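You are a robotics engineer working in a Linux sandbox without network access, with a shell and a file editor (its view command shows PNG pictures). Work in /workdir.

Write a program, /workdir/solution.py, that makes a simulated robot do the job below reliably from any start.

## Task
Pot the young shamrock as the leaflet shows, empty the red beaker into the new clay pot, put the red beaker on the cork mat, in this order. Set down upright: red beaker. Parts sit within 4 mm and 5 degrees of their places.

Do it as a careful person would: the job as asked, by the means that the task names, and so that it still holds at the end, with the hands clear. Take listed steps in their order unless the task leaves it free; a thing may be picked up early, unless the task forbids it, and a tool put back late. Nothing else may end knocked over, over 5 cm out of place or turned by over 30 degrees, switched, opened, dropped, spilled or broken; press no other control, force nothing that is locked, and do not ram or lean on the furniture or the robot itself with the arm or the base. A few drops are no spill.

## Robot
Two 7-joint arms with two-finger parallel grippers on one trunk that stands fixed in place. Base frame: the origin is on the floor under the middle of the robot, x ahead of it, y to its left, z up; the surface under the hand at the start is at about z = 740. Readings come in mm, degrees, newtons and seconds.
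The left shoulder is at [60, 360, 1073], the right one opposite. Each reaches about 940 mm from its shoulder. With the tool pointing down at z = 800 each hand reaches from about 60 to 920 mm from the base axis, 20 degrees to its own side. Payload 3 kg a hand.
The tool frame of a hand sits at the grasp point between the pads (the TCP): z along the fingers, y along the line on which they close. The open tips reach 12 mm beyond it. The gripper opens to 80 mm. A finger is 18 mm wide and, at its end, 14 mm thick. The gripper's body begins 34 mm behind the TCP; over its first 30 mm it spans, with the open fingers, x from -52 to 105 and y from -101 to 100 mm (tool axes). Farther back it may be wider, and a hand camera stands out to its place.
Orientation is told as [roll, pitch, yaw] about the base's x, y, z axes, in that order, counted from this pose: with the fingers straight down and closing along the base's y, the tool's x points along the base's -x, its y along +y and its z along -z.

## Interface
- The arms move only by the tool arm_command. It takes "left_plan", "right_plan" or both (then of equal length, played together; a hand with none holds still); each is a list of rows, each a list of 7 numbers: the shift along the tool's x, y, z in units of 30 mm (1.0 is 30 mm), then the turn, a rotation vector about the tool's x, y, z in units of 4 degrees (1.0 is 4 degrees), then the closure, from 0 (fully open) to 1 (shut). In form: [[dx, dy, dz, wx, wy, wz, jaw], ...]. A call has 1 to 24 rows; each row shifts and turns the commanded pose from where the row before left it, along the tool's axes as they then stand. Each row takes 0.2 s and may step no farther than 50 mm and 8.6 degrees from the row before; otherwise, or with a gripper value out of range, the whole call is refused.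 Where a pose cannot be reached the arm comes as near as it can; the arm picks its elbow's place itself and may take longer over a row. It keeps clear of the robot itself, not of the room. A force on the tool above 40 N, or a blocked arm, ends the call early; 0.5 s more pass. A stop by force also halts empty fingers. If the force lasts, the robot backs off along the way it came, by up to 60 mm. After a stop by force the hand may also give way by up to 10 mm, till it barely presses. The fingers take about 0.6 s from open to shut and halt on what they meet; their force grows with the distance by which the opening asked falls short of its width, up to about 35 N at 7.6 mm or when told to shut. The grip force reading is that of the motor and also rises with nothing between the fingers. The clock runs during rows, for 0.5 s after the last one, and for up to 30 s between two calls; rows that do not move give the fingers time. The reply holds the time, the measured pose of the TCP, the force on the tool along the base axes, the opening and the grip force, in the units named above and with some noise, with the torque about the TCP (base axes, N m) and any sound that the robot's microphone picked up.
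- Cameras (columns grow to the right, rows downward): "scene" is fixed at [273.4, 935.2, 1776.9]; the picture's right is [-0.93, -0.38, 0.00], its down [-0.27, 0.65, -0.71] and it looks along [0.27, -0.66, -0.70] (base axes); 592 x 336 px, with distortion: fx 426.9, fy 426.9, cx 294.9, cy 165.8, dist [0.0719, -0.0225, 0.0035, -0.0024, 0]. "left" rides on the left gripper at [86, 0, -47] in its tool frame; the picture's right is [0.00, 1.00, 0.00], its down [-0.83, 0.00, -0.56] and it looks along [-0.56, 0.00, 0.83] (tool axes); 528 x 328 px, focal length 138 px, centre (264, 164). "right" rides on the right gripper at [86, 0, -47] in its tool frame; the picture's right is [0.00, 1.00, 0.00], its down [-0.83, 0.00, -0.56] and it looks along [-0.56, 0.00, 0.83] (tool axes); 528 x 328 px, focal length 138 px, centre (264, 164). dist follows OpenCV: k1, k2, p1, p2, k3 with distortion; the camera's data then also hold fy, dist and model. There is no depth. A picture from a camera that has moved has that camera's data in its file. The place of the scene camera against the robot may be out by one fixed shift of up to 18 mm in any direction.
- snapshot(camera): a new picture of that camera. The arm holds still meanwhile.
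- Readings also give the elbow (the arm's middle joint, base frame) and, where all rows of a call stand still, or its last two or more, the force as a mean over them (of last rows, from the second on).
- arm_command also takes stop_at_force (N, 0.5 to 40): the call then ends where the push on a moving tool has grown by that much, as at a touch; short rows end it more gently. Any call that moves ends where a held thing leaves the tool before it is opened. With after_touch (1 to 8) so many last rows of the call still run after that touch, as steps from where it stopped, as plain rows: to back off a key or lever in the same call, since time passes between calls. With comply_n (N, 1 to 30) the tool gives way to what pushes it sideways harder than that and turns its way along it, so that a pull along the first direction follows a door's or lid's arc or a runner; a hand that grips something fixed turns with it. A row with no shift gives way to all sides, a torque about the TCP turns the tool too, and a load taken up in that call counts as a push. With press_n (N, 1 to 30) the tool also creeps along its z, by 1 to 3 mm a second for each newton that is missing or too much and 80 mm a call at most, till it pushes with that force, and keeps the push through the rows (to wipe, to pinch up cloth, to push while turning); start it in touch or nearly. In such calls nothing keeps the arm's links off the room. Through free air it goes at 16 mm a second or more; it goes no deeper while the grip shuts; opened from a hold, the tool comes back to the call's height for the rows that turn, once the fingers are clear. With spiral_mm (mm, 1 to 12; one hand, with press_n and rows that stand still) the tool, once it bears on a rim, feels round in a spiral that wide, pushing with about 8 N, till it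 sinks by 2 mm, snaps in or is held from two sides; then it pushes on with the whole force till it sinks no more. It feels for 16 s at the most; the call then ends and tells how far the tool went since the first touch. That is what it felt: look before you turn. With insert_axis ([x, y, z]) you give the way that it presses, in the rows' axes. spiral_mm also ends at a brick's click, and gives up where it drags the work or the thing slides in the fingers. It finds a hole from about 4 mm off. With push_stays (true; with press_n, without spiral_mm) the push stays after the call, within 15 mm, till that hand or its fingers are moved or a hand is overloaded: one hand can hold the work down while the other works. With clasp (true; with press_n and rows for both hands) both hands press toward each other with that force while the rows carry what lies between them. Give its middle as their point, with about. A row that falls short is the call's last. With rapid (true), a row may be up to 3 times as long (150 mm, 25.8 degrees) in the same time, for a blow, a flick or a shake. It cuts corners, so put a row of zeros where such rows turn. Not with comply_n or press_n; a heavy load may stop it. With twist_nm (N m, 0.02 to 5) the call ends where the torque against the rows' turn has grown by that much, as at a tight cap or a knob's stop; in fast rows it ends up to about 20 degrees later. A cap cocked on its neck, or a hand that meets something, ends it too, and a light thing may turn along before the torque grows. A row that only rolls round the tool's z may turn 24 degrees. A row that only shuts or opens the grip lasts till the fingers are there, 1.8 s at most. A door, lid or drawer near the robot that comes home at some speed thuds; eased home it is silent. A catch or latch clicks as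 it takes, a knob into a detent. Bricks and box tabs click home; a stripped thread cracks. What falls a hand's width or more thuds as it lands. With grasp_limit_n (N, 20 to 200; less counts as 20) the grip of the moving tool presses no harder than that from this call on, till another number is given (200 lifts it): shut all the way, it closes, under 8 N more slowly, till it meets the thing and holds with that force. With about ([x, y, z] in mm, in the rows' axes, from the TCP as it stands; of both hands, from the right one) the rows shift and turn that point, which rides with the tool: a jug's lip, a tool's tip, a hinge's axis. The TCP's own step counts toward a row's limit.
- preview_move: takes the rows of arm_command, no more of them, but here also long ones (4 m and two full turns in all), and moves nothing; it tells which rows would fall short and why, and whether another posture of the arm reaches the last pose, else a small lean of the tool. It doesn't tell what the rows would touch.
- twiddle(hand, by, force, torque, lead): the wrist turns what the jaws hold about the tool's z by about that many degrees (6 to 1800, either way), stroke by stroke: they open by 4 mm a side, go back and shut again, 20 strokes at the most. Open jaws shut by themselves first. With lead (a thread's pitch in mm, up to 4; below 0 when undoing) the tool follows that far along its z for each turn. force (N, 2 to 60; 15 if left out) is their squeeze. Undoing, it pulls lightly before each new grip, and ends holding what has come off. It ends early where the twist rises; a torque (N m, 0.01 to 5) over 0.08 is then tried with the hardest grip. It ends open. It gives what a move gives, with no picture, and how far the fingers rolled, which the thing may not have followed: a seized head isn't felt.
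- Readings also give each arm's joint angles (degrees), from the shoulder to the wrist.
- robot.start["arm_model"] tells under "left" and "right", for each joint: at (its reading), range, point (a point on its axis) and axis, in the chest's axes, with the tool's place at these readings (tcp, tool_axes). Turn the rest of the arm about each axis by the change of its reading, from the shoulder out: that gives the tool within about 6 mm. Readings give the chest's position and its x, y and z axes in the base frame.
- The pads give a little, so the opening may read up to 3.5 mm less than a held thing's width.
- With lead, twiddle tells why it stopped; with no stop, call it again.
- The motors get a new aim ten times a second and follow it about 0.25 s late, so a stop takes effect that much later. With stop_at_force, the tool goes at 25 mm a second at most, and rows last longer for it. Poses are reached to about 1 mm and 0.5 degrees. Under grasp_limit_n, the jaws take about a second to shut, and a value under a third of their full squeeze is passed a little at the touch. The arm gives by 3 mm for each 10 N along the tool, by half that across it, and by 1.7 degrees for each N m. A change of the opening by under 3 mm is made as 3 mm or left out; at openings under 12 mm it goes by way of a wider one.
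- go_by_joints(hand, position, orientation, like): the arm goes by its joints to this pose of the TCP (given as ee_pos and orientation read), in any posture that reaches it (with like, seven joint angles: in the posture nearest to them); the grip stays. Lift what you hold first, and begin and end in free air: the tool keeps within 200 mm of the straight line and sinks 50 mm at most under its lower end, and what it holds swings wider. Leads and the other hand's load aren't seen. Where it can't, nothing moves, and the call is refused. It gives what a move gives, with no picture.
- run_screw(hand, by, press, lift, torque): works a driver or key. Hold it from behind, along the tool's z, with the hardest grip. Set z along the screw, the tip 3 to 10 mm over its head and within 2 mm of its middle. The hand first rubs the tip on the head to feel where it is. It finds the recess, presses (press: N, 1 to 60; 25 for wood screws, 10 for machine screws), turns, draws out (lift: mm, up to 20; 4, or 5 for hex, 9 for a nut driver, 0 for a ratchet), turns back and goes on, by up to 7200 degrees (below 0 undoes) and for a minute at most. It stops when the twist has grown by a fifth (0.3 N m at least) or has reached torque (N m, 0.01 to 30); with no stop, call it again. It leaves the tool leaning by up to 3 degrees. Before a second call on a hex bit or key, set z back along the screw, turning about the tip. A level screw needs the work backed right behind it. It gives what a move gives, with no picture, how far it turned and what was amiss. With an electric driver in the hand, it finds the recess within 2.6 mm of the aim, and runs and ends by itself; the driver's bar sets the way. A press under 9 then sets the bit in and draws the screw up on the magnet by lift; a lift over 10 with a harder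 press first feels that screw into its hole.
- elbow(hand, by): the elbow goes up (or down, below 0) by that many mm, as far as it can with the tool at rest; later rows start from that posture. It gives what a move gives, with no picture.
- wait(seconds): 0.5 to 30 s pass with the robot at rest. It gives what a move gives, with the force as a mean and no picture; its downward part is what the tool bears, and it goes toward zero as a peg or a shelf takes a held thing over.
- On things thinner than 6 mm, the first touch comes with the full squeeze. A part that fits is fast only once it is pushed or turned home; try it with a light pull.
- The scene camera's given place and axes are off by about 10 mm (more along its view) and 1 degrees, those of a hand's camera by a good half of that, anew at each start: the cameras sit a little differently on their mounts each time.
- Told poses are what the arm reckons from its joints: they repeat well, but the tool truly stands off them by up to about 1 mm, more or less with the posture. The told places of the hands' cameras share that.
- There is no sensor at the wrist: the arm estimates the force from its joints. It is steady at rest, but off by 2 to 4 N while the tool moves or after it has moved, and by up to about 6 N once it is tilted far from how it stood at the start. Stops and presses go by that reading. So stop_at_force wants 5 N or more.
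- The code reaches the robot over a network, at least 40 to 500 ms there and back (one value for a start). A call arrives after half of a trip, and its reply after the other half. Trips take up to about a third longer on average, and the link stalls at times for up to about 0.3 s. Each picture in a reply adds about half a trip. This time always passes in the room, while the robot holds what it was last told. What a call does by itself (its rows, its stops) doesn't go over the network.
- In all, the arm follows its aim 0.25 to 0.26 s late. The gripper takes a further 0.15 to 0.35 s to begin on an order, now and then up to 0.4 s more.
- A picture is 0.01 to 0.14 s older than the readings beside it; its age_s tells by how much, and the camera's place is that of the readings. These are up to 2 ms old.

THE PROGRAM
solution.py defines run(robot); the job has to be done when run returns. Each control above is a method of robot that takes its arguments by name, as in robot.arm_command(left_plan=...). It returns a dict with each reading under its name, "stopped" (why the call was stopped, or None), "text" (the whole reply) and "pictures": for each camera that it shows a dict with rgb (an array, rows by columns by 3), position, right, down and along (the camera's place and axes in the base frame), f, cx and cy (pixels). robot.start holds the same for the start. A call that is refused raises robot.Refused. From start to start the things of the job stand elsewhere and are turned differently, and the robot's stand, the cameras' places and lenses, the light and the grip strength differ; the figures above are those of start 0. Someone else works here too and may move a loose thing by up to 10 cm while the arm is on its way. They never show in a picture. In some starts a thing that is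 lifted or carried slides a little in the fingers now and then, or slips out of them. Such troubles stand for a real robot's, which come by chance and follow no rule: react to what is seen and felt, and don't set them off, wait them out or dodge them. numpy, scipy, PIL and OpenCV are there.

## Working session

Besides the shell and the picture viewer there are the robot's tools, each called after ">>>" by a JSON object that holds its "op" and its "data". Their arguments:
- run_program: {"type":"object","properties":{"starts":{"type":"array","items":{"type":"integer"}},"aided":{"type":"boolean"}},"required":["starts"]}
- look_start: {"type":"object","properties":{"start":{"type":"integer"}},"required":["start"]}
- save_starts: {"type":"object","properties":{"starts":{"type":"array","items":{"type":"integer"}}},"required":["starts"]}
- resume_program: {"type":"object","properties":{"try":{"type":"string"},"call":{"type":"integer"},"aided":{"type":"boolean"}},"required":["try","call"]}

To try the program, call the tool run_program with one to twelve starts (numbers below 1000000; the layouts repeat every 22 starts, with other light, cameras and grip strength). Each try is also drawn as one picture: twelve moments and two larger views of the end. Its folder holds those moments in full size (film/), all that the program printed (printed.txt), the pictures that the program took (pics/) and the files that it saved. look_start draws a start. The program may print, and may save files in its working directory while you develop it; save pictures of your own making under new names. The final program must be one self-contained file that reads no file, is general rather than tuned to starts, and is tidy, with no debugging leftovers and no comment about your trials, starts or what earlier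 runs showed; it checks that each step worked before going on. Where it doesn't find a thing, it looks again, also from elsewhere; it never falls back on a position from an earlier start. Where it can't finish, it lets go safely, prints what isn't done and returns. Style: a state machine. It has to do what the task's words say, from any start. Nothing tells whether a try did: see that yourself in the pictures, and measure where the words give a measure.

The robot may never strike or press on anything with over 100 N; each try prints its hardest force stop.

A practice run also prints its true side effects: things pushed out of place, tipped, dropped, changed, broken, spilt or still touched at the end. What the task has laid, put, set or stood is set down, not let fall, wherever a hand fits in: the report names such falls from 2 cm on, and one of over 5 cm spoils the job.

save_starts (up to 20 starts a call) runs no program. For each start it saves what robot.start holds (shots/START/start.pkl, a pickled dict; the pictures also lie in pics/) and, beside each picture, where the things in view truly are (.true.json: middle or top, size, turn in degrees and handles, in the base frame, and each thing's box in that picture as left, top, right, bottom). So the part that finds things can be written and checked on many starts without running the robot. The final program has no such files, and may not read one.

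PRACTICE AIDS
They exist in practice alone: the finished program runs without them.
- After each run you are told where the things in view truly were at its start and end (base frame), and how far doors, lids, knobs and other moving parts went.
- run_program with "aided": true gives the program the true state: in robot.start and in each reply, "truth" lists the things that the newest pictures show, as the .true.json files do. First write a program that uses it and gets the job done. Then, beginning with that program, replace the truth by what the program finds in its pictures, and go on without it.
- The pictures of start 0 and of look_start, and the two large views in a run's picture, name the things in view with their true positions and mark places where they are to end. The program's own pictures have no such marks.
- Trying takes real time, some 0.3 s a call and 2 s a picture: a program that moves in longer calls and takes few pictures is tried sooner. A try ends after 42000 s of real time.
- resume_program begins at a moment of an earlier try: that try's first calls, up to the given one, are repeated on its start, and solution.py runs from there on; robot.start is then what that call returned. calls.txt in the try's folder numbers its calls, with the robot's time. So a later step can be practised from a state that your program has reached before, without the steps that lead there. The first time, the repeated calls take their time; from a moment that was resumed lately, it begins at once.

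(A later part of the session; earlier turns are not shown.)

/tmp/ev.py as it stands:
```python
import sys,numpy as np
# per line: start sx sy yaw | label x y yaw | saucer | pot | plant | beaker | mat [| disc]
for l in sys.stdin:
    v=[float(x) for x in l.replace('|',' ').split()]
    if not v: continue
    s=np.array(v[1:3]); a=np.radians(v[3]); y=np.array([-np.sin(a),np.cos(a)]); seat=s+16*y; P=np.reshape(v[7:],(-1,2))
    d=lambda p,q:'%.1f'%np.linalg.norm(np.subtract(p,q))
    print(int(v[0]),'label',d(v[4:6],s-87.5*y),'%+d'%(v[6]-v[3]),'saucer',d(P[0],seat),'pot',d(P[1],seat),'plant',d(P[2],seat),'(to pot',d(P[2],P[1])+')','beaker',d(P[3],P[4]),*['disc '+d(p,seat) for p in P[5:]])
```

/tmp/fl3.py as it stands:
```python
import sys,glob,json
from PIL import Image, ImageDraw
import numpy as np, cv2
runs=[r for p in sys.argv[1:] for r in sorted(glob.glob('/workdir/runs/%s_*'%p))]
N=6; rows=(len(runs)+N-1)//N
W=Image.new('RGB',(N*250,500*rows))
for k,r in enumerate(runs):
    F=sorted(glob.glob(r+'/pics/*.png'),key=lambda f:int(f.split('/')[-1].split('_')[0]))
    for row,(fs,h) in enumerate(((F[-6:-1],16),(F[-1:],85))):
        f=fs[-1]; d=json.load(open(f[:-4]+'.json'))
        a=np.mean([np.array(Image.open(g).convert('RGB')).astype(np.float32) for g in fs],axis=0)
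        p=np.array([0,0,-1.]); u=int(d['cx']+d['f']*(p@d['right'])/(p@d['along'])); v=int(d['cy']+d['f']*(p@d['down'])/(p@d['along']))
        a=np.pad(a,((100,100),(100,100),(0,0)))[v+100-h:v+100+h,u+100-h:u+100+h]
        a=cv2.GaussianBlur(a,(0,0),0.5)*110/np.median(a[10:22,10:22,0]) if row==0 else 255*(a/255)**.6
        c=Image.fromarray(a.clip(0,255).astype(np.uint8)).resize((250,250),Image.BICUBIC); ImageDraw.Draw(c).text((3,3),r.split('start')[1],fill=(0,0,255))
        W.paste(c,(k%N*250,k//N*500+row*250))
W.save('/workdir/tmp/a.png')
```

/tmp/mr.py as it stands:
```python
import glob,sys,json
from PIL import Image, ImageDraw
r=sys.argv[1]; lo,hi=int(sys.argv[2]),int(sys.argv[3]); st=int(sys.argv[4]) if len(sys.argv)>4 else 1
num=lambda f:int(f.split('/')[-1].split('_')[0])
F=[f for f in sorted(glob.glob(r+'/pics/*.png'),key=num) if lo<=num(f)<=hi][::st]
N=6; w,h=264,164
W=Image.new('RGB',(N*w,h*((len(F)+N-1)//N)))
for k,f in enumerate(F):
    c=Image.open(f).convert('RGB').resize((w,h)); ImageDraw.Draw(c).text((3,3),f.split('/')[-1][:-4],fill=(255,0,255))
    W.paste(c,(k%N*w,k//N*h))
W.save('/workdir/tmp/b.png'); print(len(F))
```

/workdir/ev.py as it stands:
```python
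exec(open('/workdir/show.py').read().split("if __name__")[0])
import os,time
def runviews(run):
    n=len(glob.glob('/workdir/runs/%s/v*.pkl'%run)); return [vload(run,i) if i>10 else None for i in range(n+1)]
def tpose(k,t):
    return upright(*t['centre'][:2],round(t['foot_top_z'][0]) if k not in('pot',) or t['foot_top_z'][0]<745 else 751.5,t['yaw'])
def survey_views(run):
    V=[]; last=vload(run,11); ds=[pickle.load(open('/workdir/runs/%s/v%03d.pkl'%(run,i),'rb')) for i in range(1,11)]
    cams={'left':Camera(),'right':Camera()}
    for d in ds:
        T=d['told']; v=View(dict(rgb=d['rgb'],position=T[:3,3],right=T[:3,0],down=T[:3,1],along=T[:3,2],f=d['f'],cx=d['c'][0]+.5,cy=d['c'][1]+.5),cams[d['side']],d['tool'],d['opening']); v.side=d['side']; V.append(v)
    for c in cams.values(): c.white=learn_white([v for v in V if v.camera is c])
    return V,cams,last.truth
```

View /workdir/tmp/a.png

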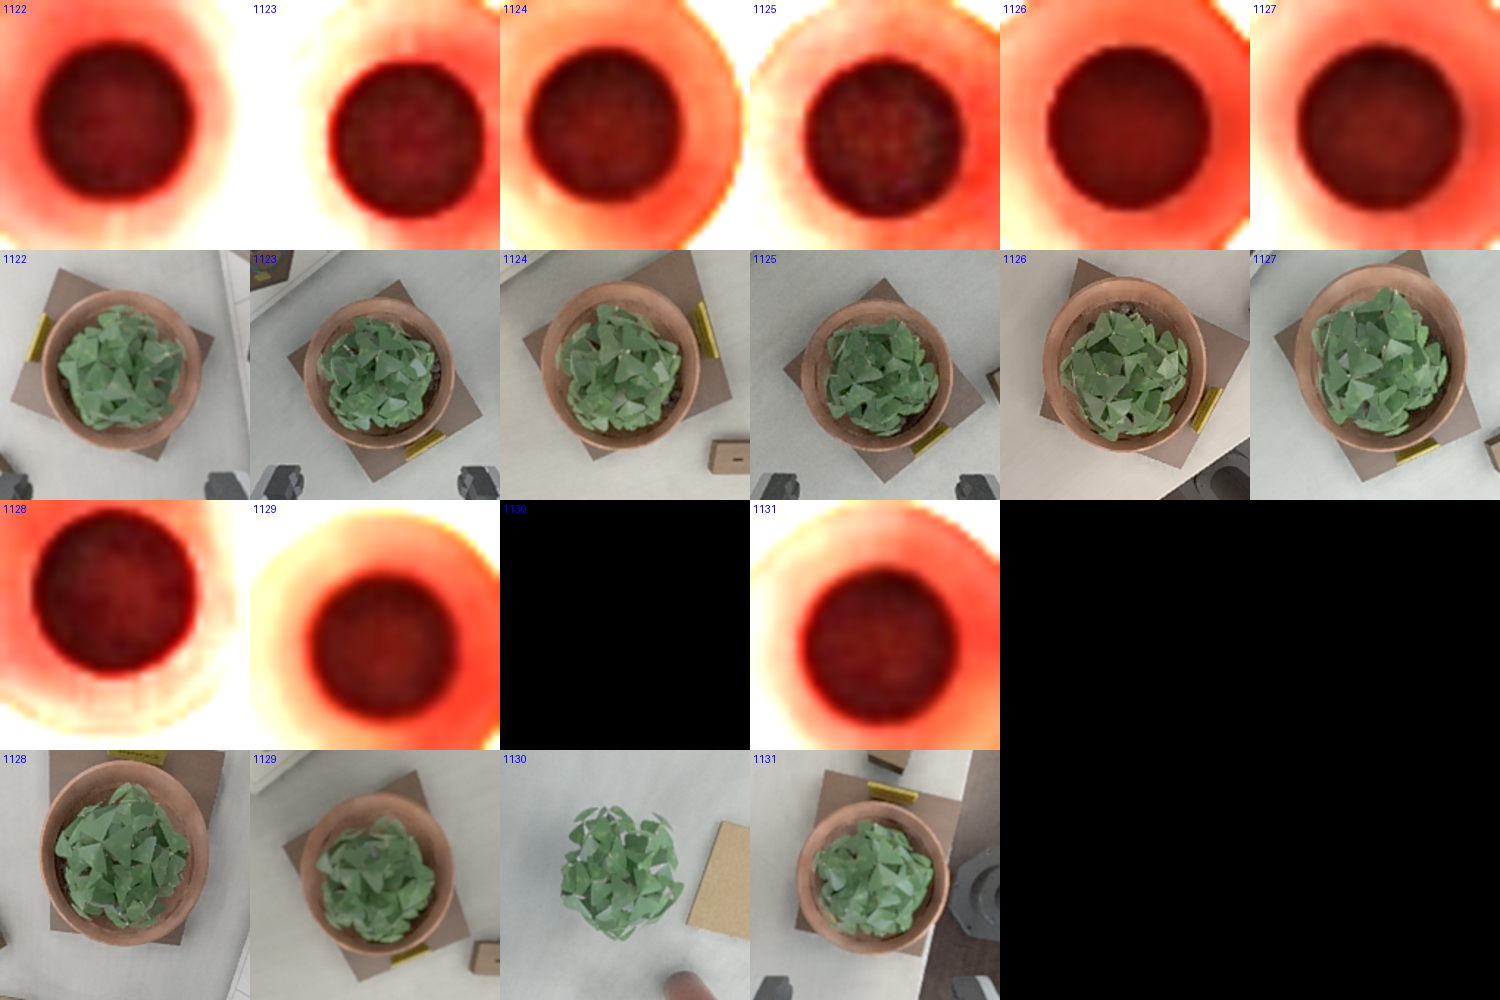

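View /workdir/runs/207_start1130/film.png

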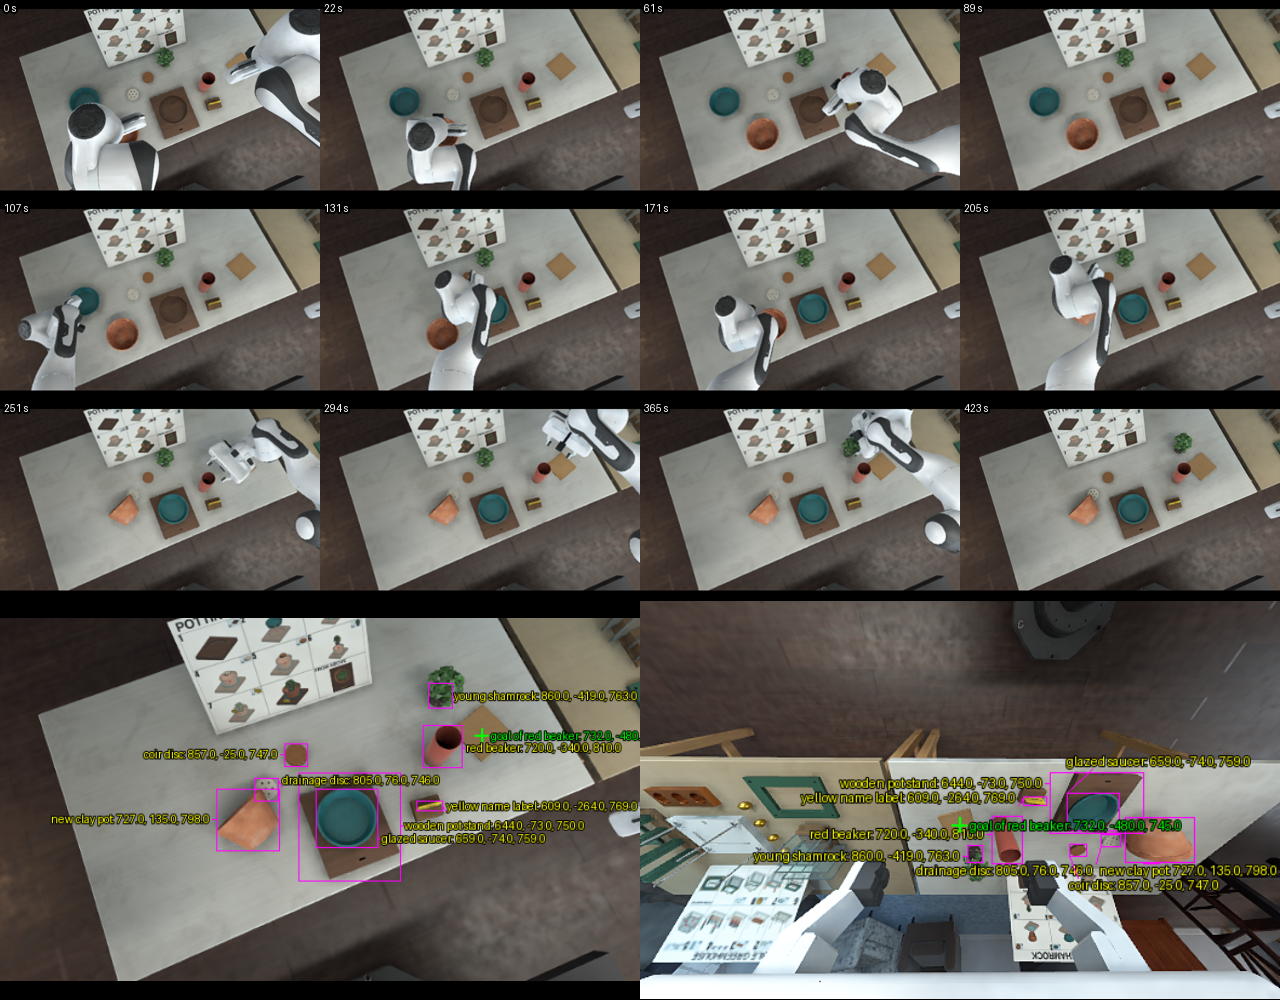

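```bash
cd /workdir && python3 /tmp/mr.py runs/207_start1130 62 125
```

```text
21
```

View /workdir/tmp/b.png

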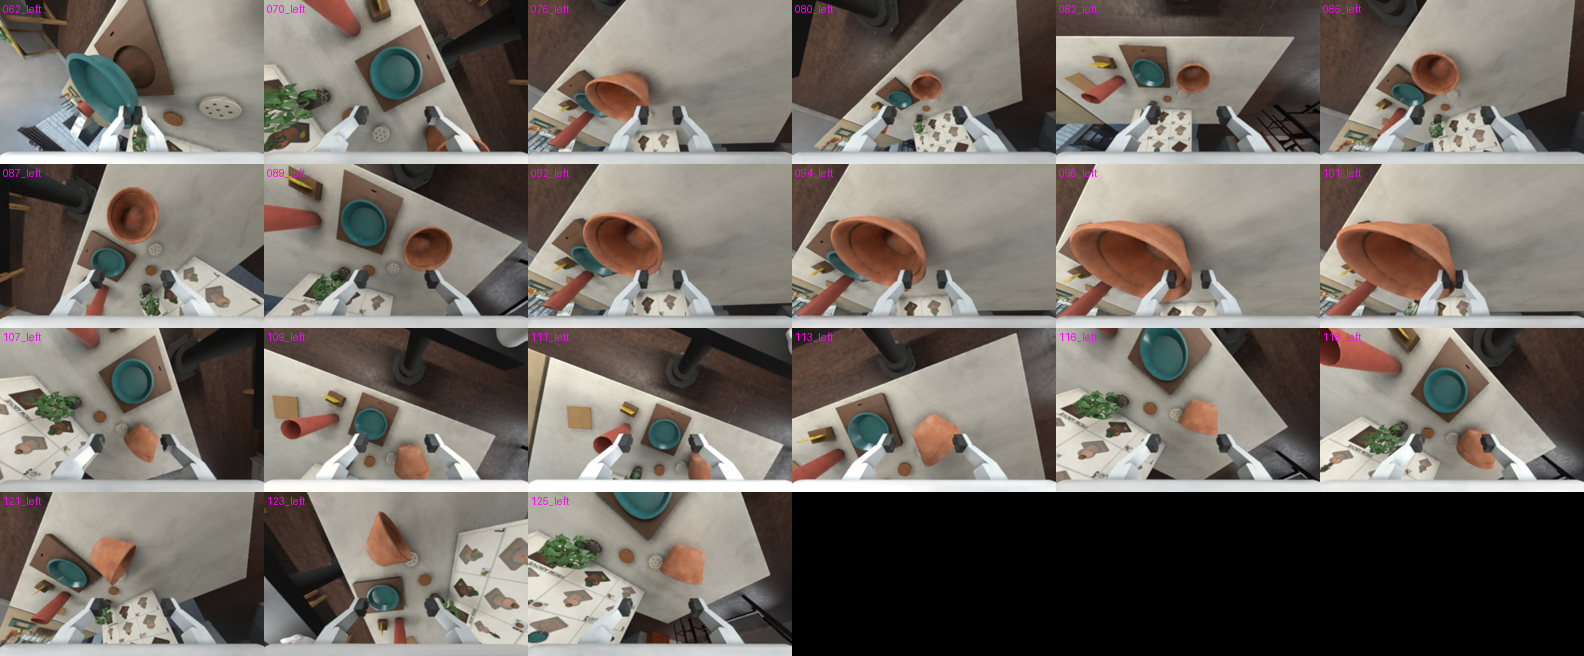

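>>> {"op": "run_program", "data": {"starts": [1132,1133,1134,1135,1136,1137]}}

```text
start 1132: the program ran to its end; ended at 897 s after 444 calls; force stops 0; side effects: none; picture: runs/208_start1132/film.png
truly, at the start (base frame, mm): wooden pot stand middle [811.0, -81.0, 750.0], turned -161.0 degrees; yellow name label middle [648.0, -86.0, 769.0], turned -95.0 degrees; glazed saucer middle [614.0, 257.0, 753.0], turned -95.0 degrees; new clay pot middle [815.0, 276.0, 783.0], turned 168.0 degrees; drainage disc middle [599.0, 392.0, 746.0], turned 75.0 degrees; coir disc middle [842.0, 442.0, 747.0], turned 24.0 degrees; young shamrock middle [781.0, -320.0, 763.0], turned 138.0 degrees; red beaker middle [557.0, -79.0, 810.0], turned -76.0 degrees; cork mat top [616.0, -222.0, 745.0], turned -95.0 degrees; first young leaf tuft middle [755.0, -307.0, 830.0], turned to 0.0 degrees (shut -45.0, open 60.0); second young leaf tuft middle [763.0, -341.0, 834.0], turned to 0.0 degrees (shut -45.0, open 60.0); fifth young leaf tuft middle [785.0, -293.0, 834.0], turned to 0.0 degrees (shut -45.0, open 60.0); cork mat middle [616.0, -222.0, 743.0], turned -95.0 degrees; third young leaf tuft middle [795.0, -342.0, 838.0], turned to 0.0 degrees (shut -45.0, open 60.0); fourth young leaf tuft middle [807.0, -315.0, 836.0], turned to 0.0 degrees (shut -45.0, open 60.0)
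truly, at the end (base frame, mm): wooden pot stand middle [811.0, -81.0, 750.0], turned -161.0 degrees; yellow name label middle [783.0, 2.0, 769.0], turned -161.0 degrees; glazed saucer middle [816.0, -96.0, 759.0], turned -140.0 degrees; new clay pot middle [817.0, -96.0, 795.0], turned 52.0 degrees; young shamrock middle [816.0, -96.0, 807.0], turned 145.0 degrees; red beaker middle [617.0, -223.0, 816.0], turned -100.0 degrees; cork mat top [616.0, -222.0, 745.0], turned -95.0 degrees
truly, parts that move: first young leaf tuft turns from -45 (shut) to 60 (open) degrees: 0 at the start, -1.3 to 0 on the way, -0.7 at the end; second young leaf tuft turns from -45 (shut) to 60 (open) degrees: 0 at the start, -17.7 to 0 on the way, -0.7 at the end; fifth young leaf tuft turns from -45 (shut) to 60 (open) degrees: 0 at the start, -28.7 to 0 on the way, -0.6 at the end; third young leaf tuft turns from -45 (shut) to 60 (open) degrees: 0 at the start, 0 to 0 on the way, 0 at the end; fourth young leaf tuft turns from -45 (shut) to 60 (open) degrees: 0 at the start, 0 to 0 on the way, 0 at the end

start 1133: the program ran to its end; ended at 696 s after 395 calls; force stops 0; side effects: none; picture: runs/208_start1133/film.png
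truly, at the start (base frame, mm): wooden pot stand middle [816.0, -64.0, 750.0], turned -80.0 degrees; yellow name label middle [618.0, -166.0, 769.0], turned -115.0 degrees; glazed saucer middle [624.0, 146.0, 753.0], turned -173.0 degrees; new clay pot middle [834.0, 158.0, 783.0], turned -66.0 degrees; drainage disc middle [648.0, 360.0, 746.0], turned -155.0 degrees; coir disc middle [553.0, 382.0, 747.0], turned 111.0 degrees; young shamrock middle [774.0, -291.0, 763.0], turned 130.0 degrees; red beaker middle [779.0, -395.0, 810.0], turned 159.0 degrees; cork mat top [638.0, -369.0, 745.0], turned -94.0 degrees; second young leaf tuft middle [753.0, -309.0, 834.0], turned to 0.0 degrees (shut -45.0, open 60.0); first young leaf tuft middle [750.0, -275.0, 830.0], turned to 0.0 degrees (shut -45.0, open 60.0); third young leaf tuft middle [784.0, -315.0, 838.0], turned to 0.0 degrees (shut -45.0, open 60.0); fifth young leaf tuft middle [782.0, -265.0, 834.0], turned to 0.0 degrees (shut -45.0, open 60.0)
truly, at the end (base frame, mm): wooden pot stand middle [789.0, -80.0, 750.0], turned -80.0 degrees; yellow name label middle [703.0, -95.0, 769.0], turned -81.0 degrees; glazed saucer middle [805.0, -77.0, 759.0], turned 180.0 degrees; new clay pot middle [805.0, -78.0, 795.0], turned -85.0 degrees; young shamrock middle [805.0, -78.0, 807.0], turned 149.0 degrees; red beaker middle [638.0, -369.0, 816.0], turned 143.0 degrees; cork mat top [638.0, -369.0, 745.0], turned -94.0 degrees; cork mat middle [638.0, -369.0, 743.0], turned -94.0 degrees
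truly, parts that move: second young leaf tuft turns from -45 (shut) to 60 (open) degrees: 0 at the start, -17.9 to 0 on the way, -0.6 at the end; first young leaf tuft turns from -45 (shut) to 60 (open) degrees: 0 at the start, -1.3 to 0 on the way, -0.6 at the end; third young leaf tuft turns from -45 (shut) to 60 (open) degrees: 0 at the start, 0 to 0 on the way, 0 at the end; fifth young leaf tuft turns from -45 (shut) to 60 (open) degrees: 0 at the start, -28.3 to 0 on the way, -0.5 at the end; fourth young leaf tuft turns from -45 (shut) to 60 (open) degrees: 0 at the start, 0 to 0 on the way, -0 at the end

start 1134: the program ran to its end; ended at 779 s after 332 calls; force stops 0; side effects: none; picture: runs/208_start1134/film.png
truly, at the start (base frame, mm): wooden pot stand middle [731.0, 28.0, 750.0], turned 70.0 degrees; yellow name label middle [681.0, -157.0, 769.0], turned -85.0 degrees; glazed saucer middle [685.0, 309.0, 753.0], turned -176.0 degrees; new clay pot middle [851.0, 290.0, 783.0], turned 89.0 degrees; drainage disc middle [594.0, 445.0, 746.0], turned -104.0 degrees; coir disc middle [731.0, 514.0, 747.0], turned -168.0 degrees; young shamrock middle [795.0, -197.0, 763.0], turned -58.0 degrees; red beaker middle [770.0, -322.0, 810.0], turned 75.0 degrees; cork mat top [619.0, -321.0, 745.0], turned 61.0 degrees; fourth young leaf tuft middle [768.0, -194.0, 836.0], turned to 0.0 degrees (shut -45.0, open 60.0); cork mat middle [619.0, -321.0, 743.0], turned 61.0 degrees; fifth young leaf tuft middle [784.0, -222.0, 834.0], turned to 0.0 degrees (shut -45.0, open 60.0); third young leaf tuft middle [788.0, -172.0, 838.0], turned to 0.0 degrees (shut -45.0, open 60.0); little label block middle [681.0, -157.0, 750.0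], turned -85.0 degrees; first young leaf tuft middle [817.0, -216.0, 830.0], turned to 0.0 degrees (shut -45.0, open 60.0); second young leaf tuft middle [818.0, -182.0, 834.0], turned to 0.0 degrees (shut -45.0, open 60.0)
truly, at the end (base frame, mm): wooden pot stand middle [687.0, 29.0, 750.0], turned 58.0 degrees; yellow name label middle [762.0, -17.0, 769.0], turned 58.0 degrees; glazed saucer middle [673.0, 38.0, 759.0], turned -179.0 degrees; new clay pot middle [674.0, 38.0, 795.0], turned 55.0 degrees; coir disc middle [675.0, 39.0, 777.0], turned 154.0 degrees; young shamrock middle [675.0, 39.0, 807.0], turned -1.0 degrees; red beaker middle [620.0, -319.0, 816.0], turned 76.0 degrees; cork mat top [619.0, -321.0, 745.0], turned 61.0 degrees
truly, parts that move: fourth young leaf tuft turns from -45 (shut) to 60 (open) degrees: 0 at the start, -11.4 to 0 on the way, -0.7 at the end; fifth young leaf tuft turns from -45 (shut) to 60 (open) degrees: 0 at the start, 0 to 0 on the way, 0 at the end; third young leaf tuft turns from -45 (shut) to 60 (open) degrees: 0 at the start, 0 to 0.2 on the way, 0 at the end; first young leaf tuft turns from -45 (shut) to 60 (open) degrees: 0 at the start, 0 to 0 on the way, 0 at the end; second young leaf tuft turns from -45 (shut) to 60 (open) degrees: 0 at the start, -21.6 to 0 on the way, -0.6 at the end

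start 1135: the program ran to its end; ended at 855 s after 453 calls; force stops 0; side effects: none; picture: runs/208_start1135/film.png
truly, at the start (base frame, mm): wooden pot stand middle [805.0, -172.0, 750.0], turned -81.0 degrees; yellow name label middle [606.0, -288.0, 769.0], turned -100.0 degrees; glazed saucer middle [623.0, 104.0, 753.0], turned -31.0 degrees; new clay pot middle [827.0, 35.0, 783.0], turned -6.0 degrees; drainage disc middle [653.0, 277.0, 746.0], turned 17.0 degrees; coir disc middle [869.0, 288.0, 747.0], turned 35.0 degrees; young shamrock middle [762.0, -368.0, 763.0], turned -156.0 degrees; red beaker middle [850.0, -505.0, 810.0], turned 160.0 degrees; cork mat top [710.0, -528.0, 745.0], turned -115.0 degrees; fifth young leaf tuft middle [739.0, -353.0, 834.0], turned to 0.0 degrees (shut -45.0, open 60.0); first young leaf tuft middle [739.0, -386.0, 830.0], turned to 0.0 degrees (shut -45.0, open 60.0); fourth young leaf tuft middle [768.0, -342.0, 836.0], turned to 0.0 degrees (shut -45.0, open 60.0); little label block middle [606.0, -288.0, 750.0], turned -100.0 degrees; second young leaf tuft middle [773.0, -393.0, 834.0], turned to 0.0 degrees (shut -45.0, open 60.0); third young leaf tuft middle [787.0, -364.0, 838.0], turned to 0.0 degrees (shut -45.0, open 60.0)
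truly, at the end (base frame, mm): wooden pot stand middle [805.0, -172.0, 750.0], turned -81.0 degrees; yellow name label middle [719.0, -185.0, 769.0], turned -81.0 degrees; glazed saucer middle [821.0, -169.0, 759.0], turned -52.0 degrees; new clay pot middle [820.0, -170.0, 795.0], turned -28.0 degrees; coir disc middle [822.0, -168.0, 777.0], turned -105.0 degrees; young shamrock middle [823.0, -169.0, 807.0], turned -132.0 degrees; red beaker middle [711.0, -530.0, 816.0], turned 147.0 degrees; cork mat top [710.0, -528.0, 745.0], turned -115.0 degrees
truly, parts that move: fifth young leaf tuft turns from -45 (shut) to 60 (open) degrees: 0 at the start, -30.3 to 0 on the way, -0.6 at the end; first young leaf tuft turns from -45 (shut) to 60 (open) degrees: 0 at the start, -5.3 to 0 on the way, -0.7 at the end; fourth young leaf tuft turns from -45 (shut) to 60 (open) degrees: 0 at the start, 0 to 0 on the way, -0 at the end; second young leaf tuft turns from -45 (shut) to 60 (open) degrees: 0 at the start, -19.1 to 0 on the way, -0.6 at the end; third young leaf tuft turns from -45 (shut) to 60 (open) degrees: 0 at the start, 0 to 0 on the way, -0 at the end

start 1136: the program ran to its end; ended at 766 s after 457 calls; force stops 0; side effects: none; picture: runs/208_start1136/film.png
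truly, at the start (base frame, mm): wooden pot stand middle [766.0, -48.0, 750.0], turned -84.0 degrees; yellow name label middle [688.0, -228.0, 769.0], turned -119.0 degrees; glazed saucer middle [612.0, 168.0, 753.0], turned -167.0 degrees; new clay pot middle [809.0, 149.0, 783.0], turned -88.0 degrees; drainage disc middle [611.0, 332.0, 746.0], turned 127.0 degrees; coir disc middle [836.0, 313.0, 747.0], turned 22.0 degrees; young shamrock middle [822.0, -199.0, 763.0], turned 78.0 degrees; red beaker middle [800.0, -322.0, 810.0], turned 32.0 degrees; cork mat top [642.0, -393.0, 745.0], turned -178.0 degrees; cork mat middle [642.0, -393.0, 743.0], turned -178.0 degrees; third young leaf tuft middle [809.0, -222.0, 838.0], turned to 0.0 degrees (shut -45.0, open 60.0); second young leaf tuft middle [795.0, -194.0, 834.0], turned to 0.0 degrees (shut -45.0, open 60.0); little label block middle [688.0, -228.0, 750.0], turned -119.0 degrees; fourth young leaf tuft middle [839.0, -219.0, 836.0], turned to 0.0 degrees (shut -45.0, open 60.0); first young leaf tuft middle [820.0, -170.0, 830.0], turned to 0.0 degrees (shut -45.0, open 60.0); fifth young leaf tuft middle [847.0, -189.0, 834.0], turned to 0.0 degrees (shut -45.0, open 60.0)
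truly, at the end (base frame, mm): wooden pot stand middle [766.0, -48.0, 750.0], turned -84.0 degrees; yellow name label middle [679.0, -57.0, 769.0], turned -84.0 degrees; glazed saucer middle [781.0, -45.0, 759.0], turned -175.0 degrees; new clay pot middle [782.0, -47.0, 795.0], turned -95.0 degrees; young shamrock middle [783.0, -48.0, 807.0], turned 95.0 degrees; red beaker middle [642.0, -395.0, 816.0], turned -10.0 degrees; cork mat top [642.0, -393.0, 745.0], turned -178.0 degrees; cork mat middle [642.0, -393.0, 743.0], turned -178.0 degrees
truly, parts that move: third young leaf tuft turns from -45 (shut) to 60 (open) degrees: 0 at the start, -0.2 to 0 on the way, -0 at the end; second young leaf tuft turns from -45 (shut) to 60 (open) degrees: 0 at the start, -21.5 to 0 on the way, -0.6 at the end; fourth young leaf tuft turns from -45 (shut) to 60 (open) degrees: 0 at the start, -11.4 to 0 on the way, -0.2 at the end; first young leaf tuft turns from -45 (shut) to 60 (open) degrees: 0 at the start, -1.1 to 1.9 on the way, -0.7 at the end; fifth young leaf tuft turns from -45 (shut) to 60 (open) degrees: 0 at the start, -40.2 to 0 on the way, -0.5 at the end

start 1137: the program ran to its end; ended at 814 s after 399 calls; force stops 0; side effects: none; picture: runs/208_start1137/film.png
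truly, at the start (base frame, mm): wooden pot stand middle [812.0, -83.0, 750.0], turned -110.0 degrees; yellow name label middle [609.0, -144.0, 769.0], turned -70.0 degrees; glazed saucer middle [604.0, 166.0, 753.0], turned 111.0 degrees; new clay pot middle [829.0, 148.0, 783.0], turned -73.0 degrees; drainage disc middle [755.0, 321.0, 746.0], turned 152.0 degrees; coir disc middle [630.0, 383.0, 747.0], turned 109.0 degrees; young shamrock middle [803.0, -316.0, 763.0], turned 89.0 degrees; red beaker middle [762.0, -402.0, 810.0], turned 75.0 degrees; cork mat top [651.0, -374.0, 745.0], turned -86.0 degrees
truly, at the end (base frame, mm): wooden pot stand middle [786.0, -97.0, 750.0], turned -110.0 degrees; yellow name label middle [704.0, -67.0, 769.0], turned -110.0 degrees; glazed saucer middle [801.0, -103.0, 759.0], turned 94.0 degrees; new clay pot middle [801.0, -103.0, 795.0], turned -91.0 degrees; young shamrock middle [801.0, -100.0, 807.0], turned 120.0 degrees; red beaker middle [650.0, -374.0, 816.0], turned 61.0 degrees; cork mat top [651.0, -374.0, 745.0], turned -86.0 degrees; cork mat middle [651.0, -374.0, 743.0], turned -86.0 degrees
truly, parts that move: first young leaf tuft turns from -45 (shut) to 60 (open) degrees: 0 at the start, -3.2 to 0 on the way, -0.7 at the end; second young leaf tuft turns from -45 (shut) to 60 (open) degrees: 0 at the start, -19.5 to 0 on the way, -0.6 at the end; fifth young leaf tuft turns from -45 (shut) to 60 (open) degrees: 0 at the start, -33 to 0 on the way, -0.6 at the end; third young leaf tuft turns from -45 (shut) to 60 (open) degrees: 0 at the start, 0 to 0.1 on the way, 0.1 at the end; fourth young leaf tuft turns from -45 (shut) to 60 (open) degrees: 0 at the start, 0 to 0 on the way, 0 at the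 end
```

```bash
cd /workdir; cmp solution.py tmp/clean_206.py && echo same; python3 /tmp/ev.py <<'E'
1132 811 -81 -161 783 2 -161 816 -96 817 -96 816 -96 617 -223 616 -222
1133 789 -80 -80 703 -95 -81 805 -77 805 -78 805 -78 638 -369 638 -369
1134 687 29 58 762 -17 58 673 38 674 38 675 39 620 -319 619 -321 675 39
1135 805 -172 -81 719 -185 -81 821 -169 820 -170 823 -169 711 -530 710 -528 822 -168
1136 766 -48 -84 679 -57 -84 781 -45 782 -47 783 -48 642 -395 642 -393
1137 786 -97 -110 704 -67 -110 801 -103 801 -103 801 -100 650 -374 651 -374
E
wc -c runs/208_*/printed.txt | tail -1; python3 /tmp/fl3.py 208
```

```text
same
1132 label 0.6 +0 saucer 0.2 pot 0.8 plant 0.2 (to pot 1.0) beaker 1.4
1133 label 0.3 -1 saucer 0.3 pot 0.8 plant 0.8 (to pot 0.0) beaker 0.0
1134 label 0.9 +0 saucer 0.7 pot 0.8 plant 2.2 (to pot 1.4) beaker 2.2 disc 2.2
1135 label 0.8 +0 saucer 0.5 pot 0.9 plant 2.3 (to pot 3.2) beaker 2.2 disc 1.9
1136 label 0.1 +0 saucer 1.6 pot 0.7 plant 2.0 (to pot 1.4) beaker 2.0
1137 label 0.2 +0 saucer 0.5 pot 0.5 plant 2.5 (to pot 3.0) beaker 1.0
0 total
```

View /workdir/tmp/a.png

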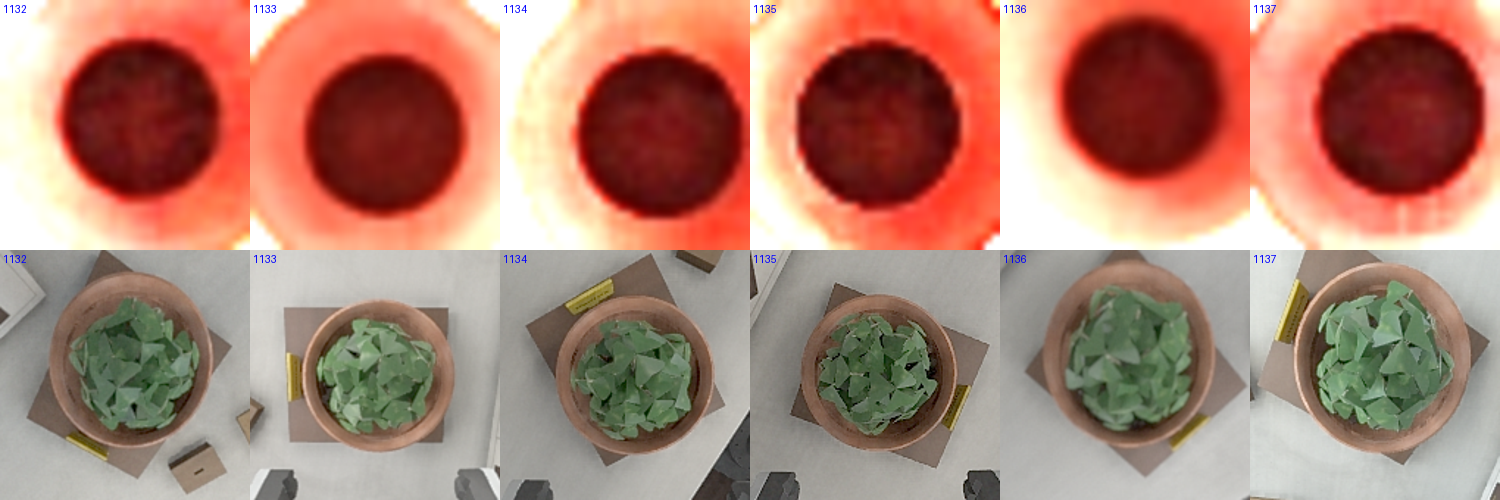

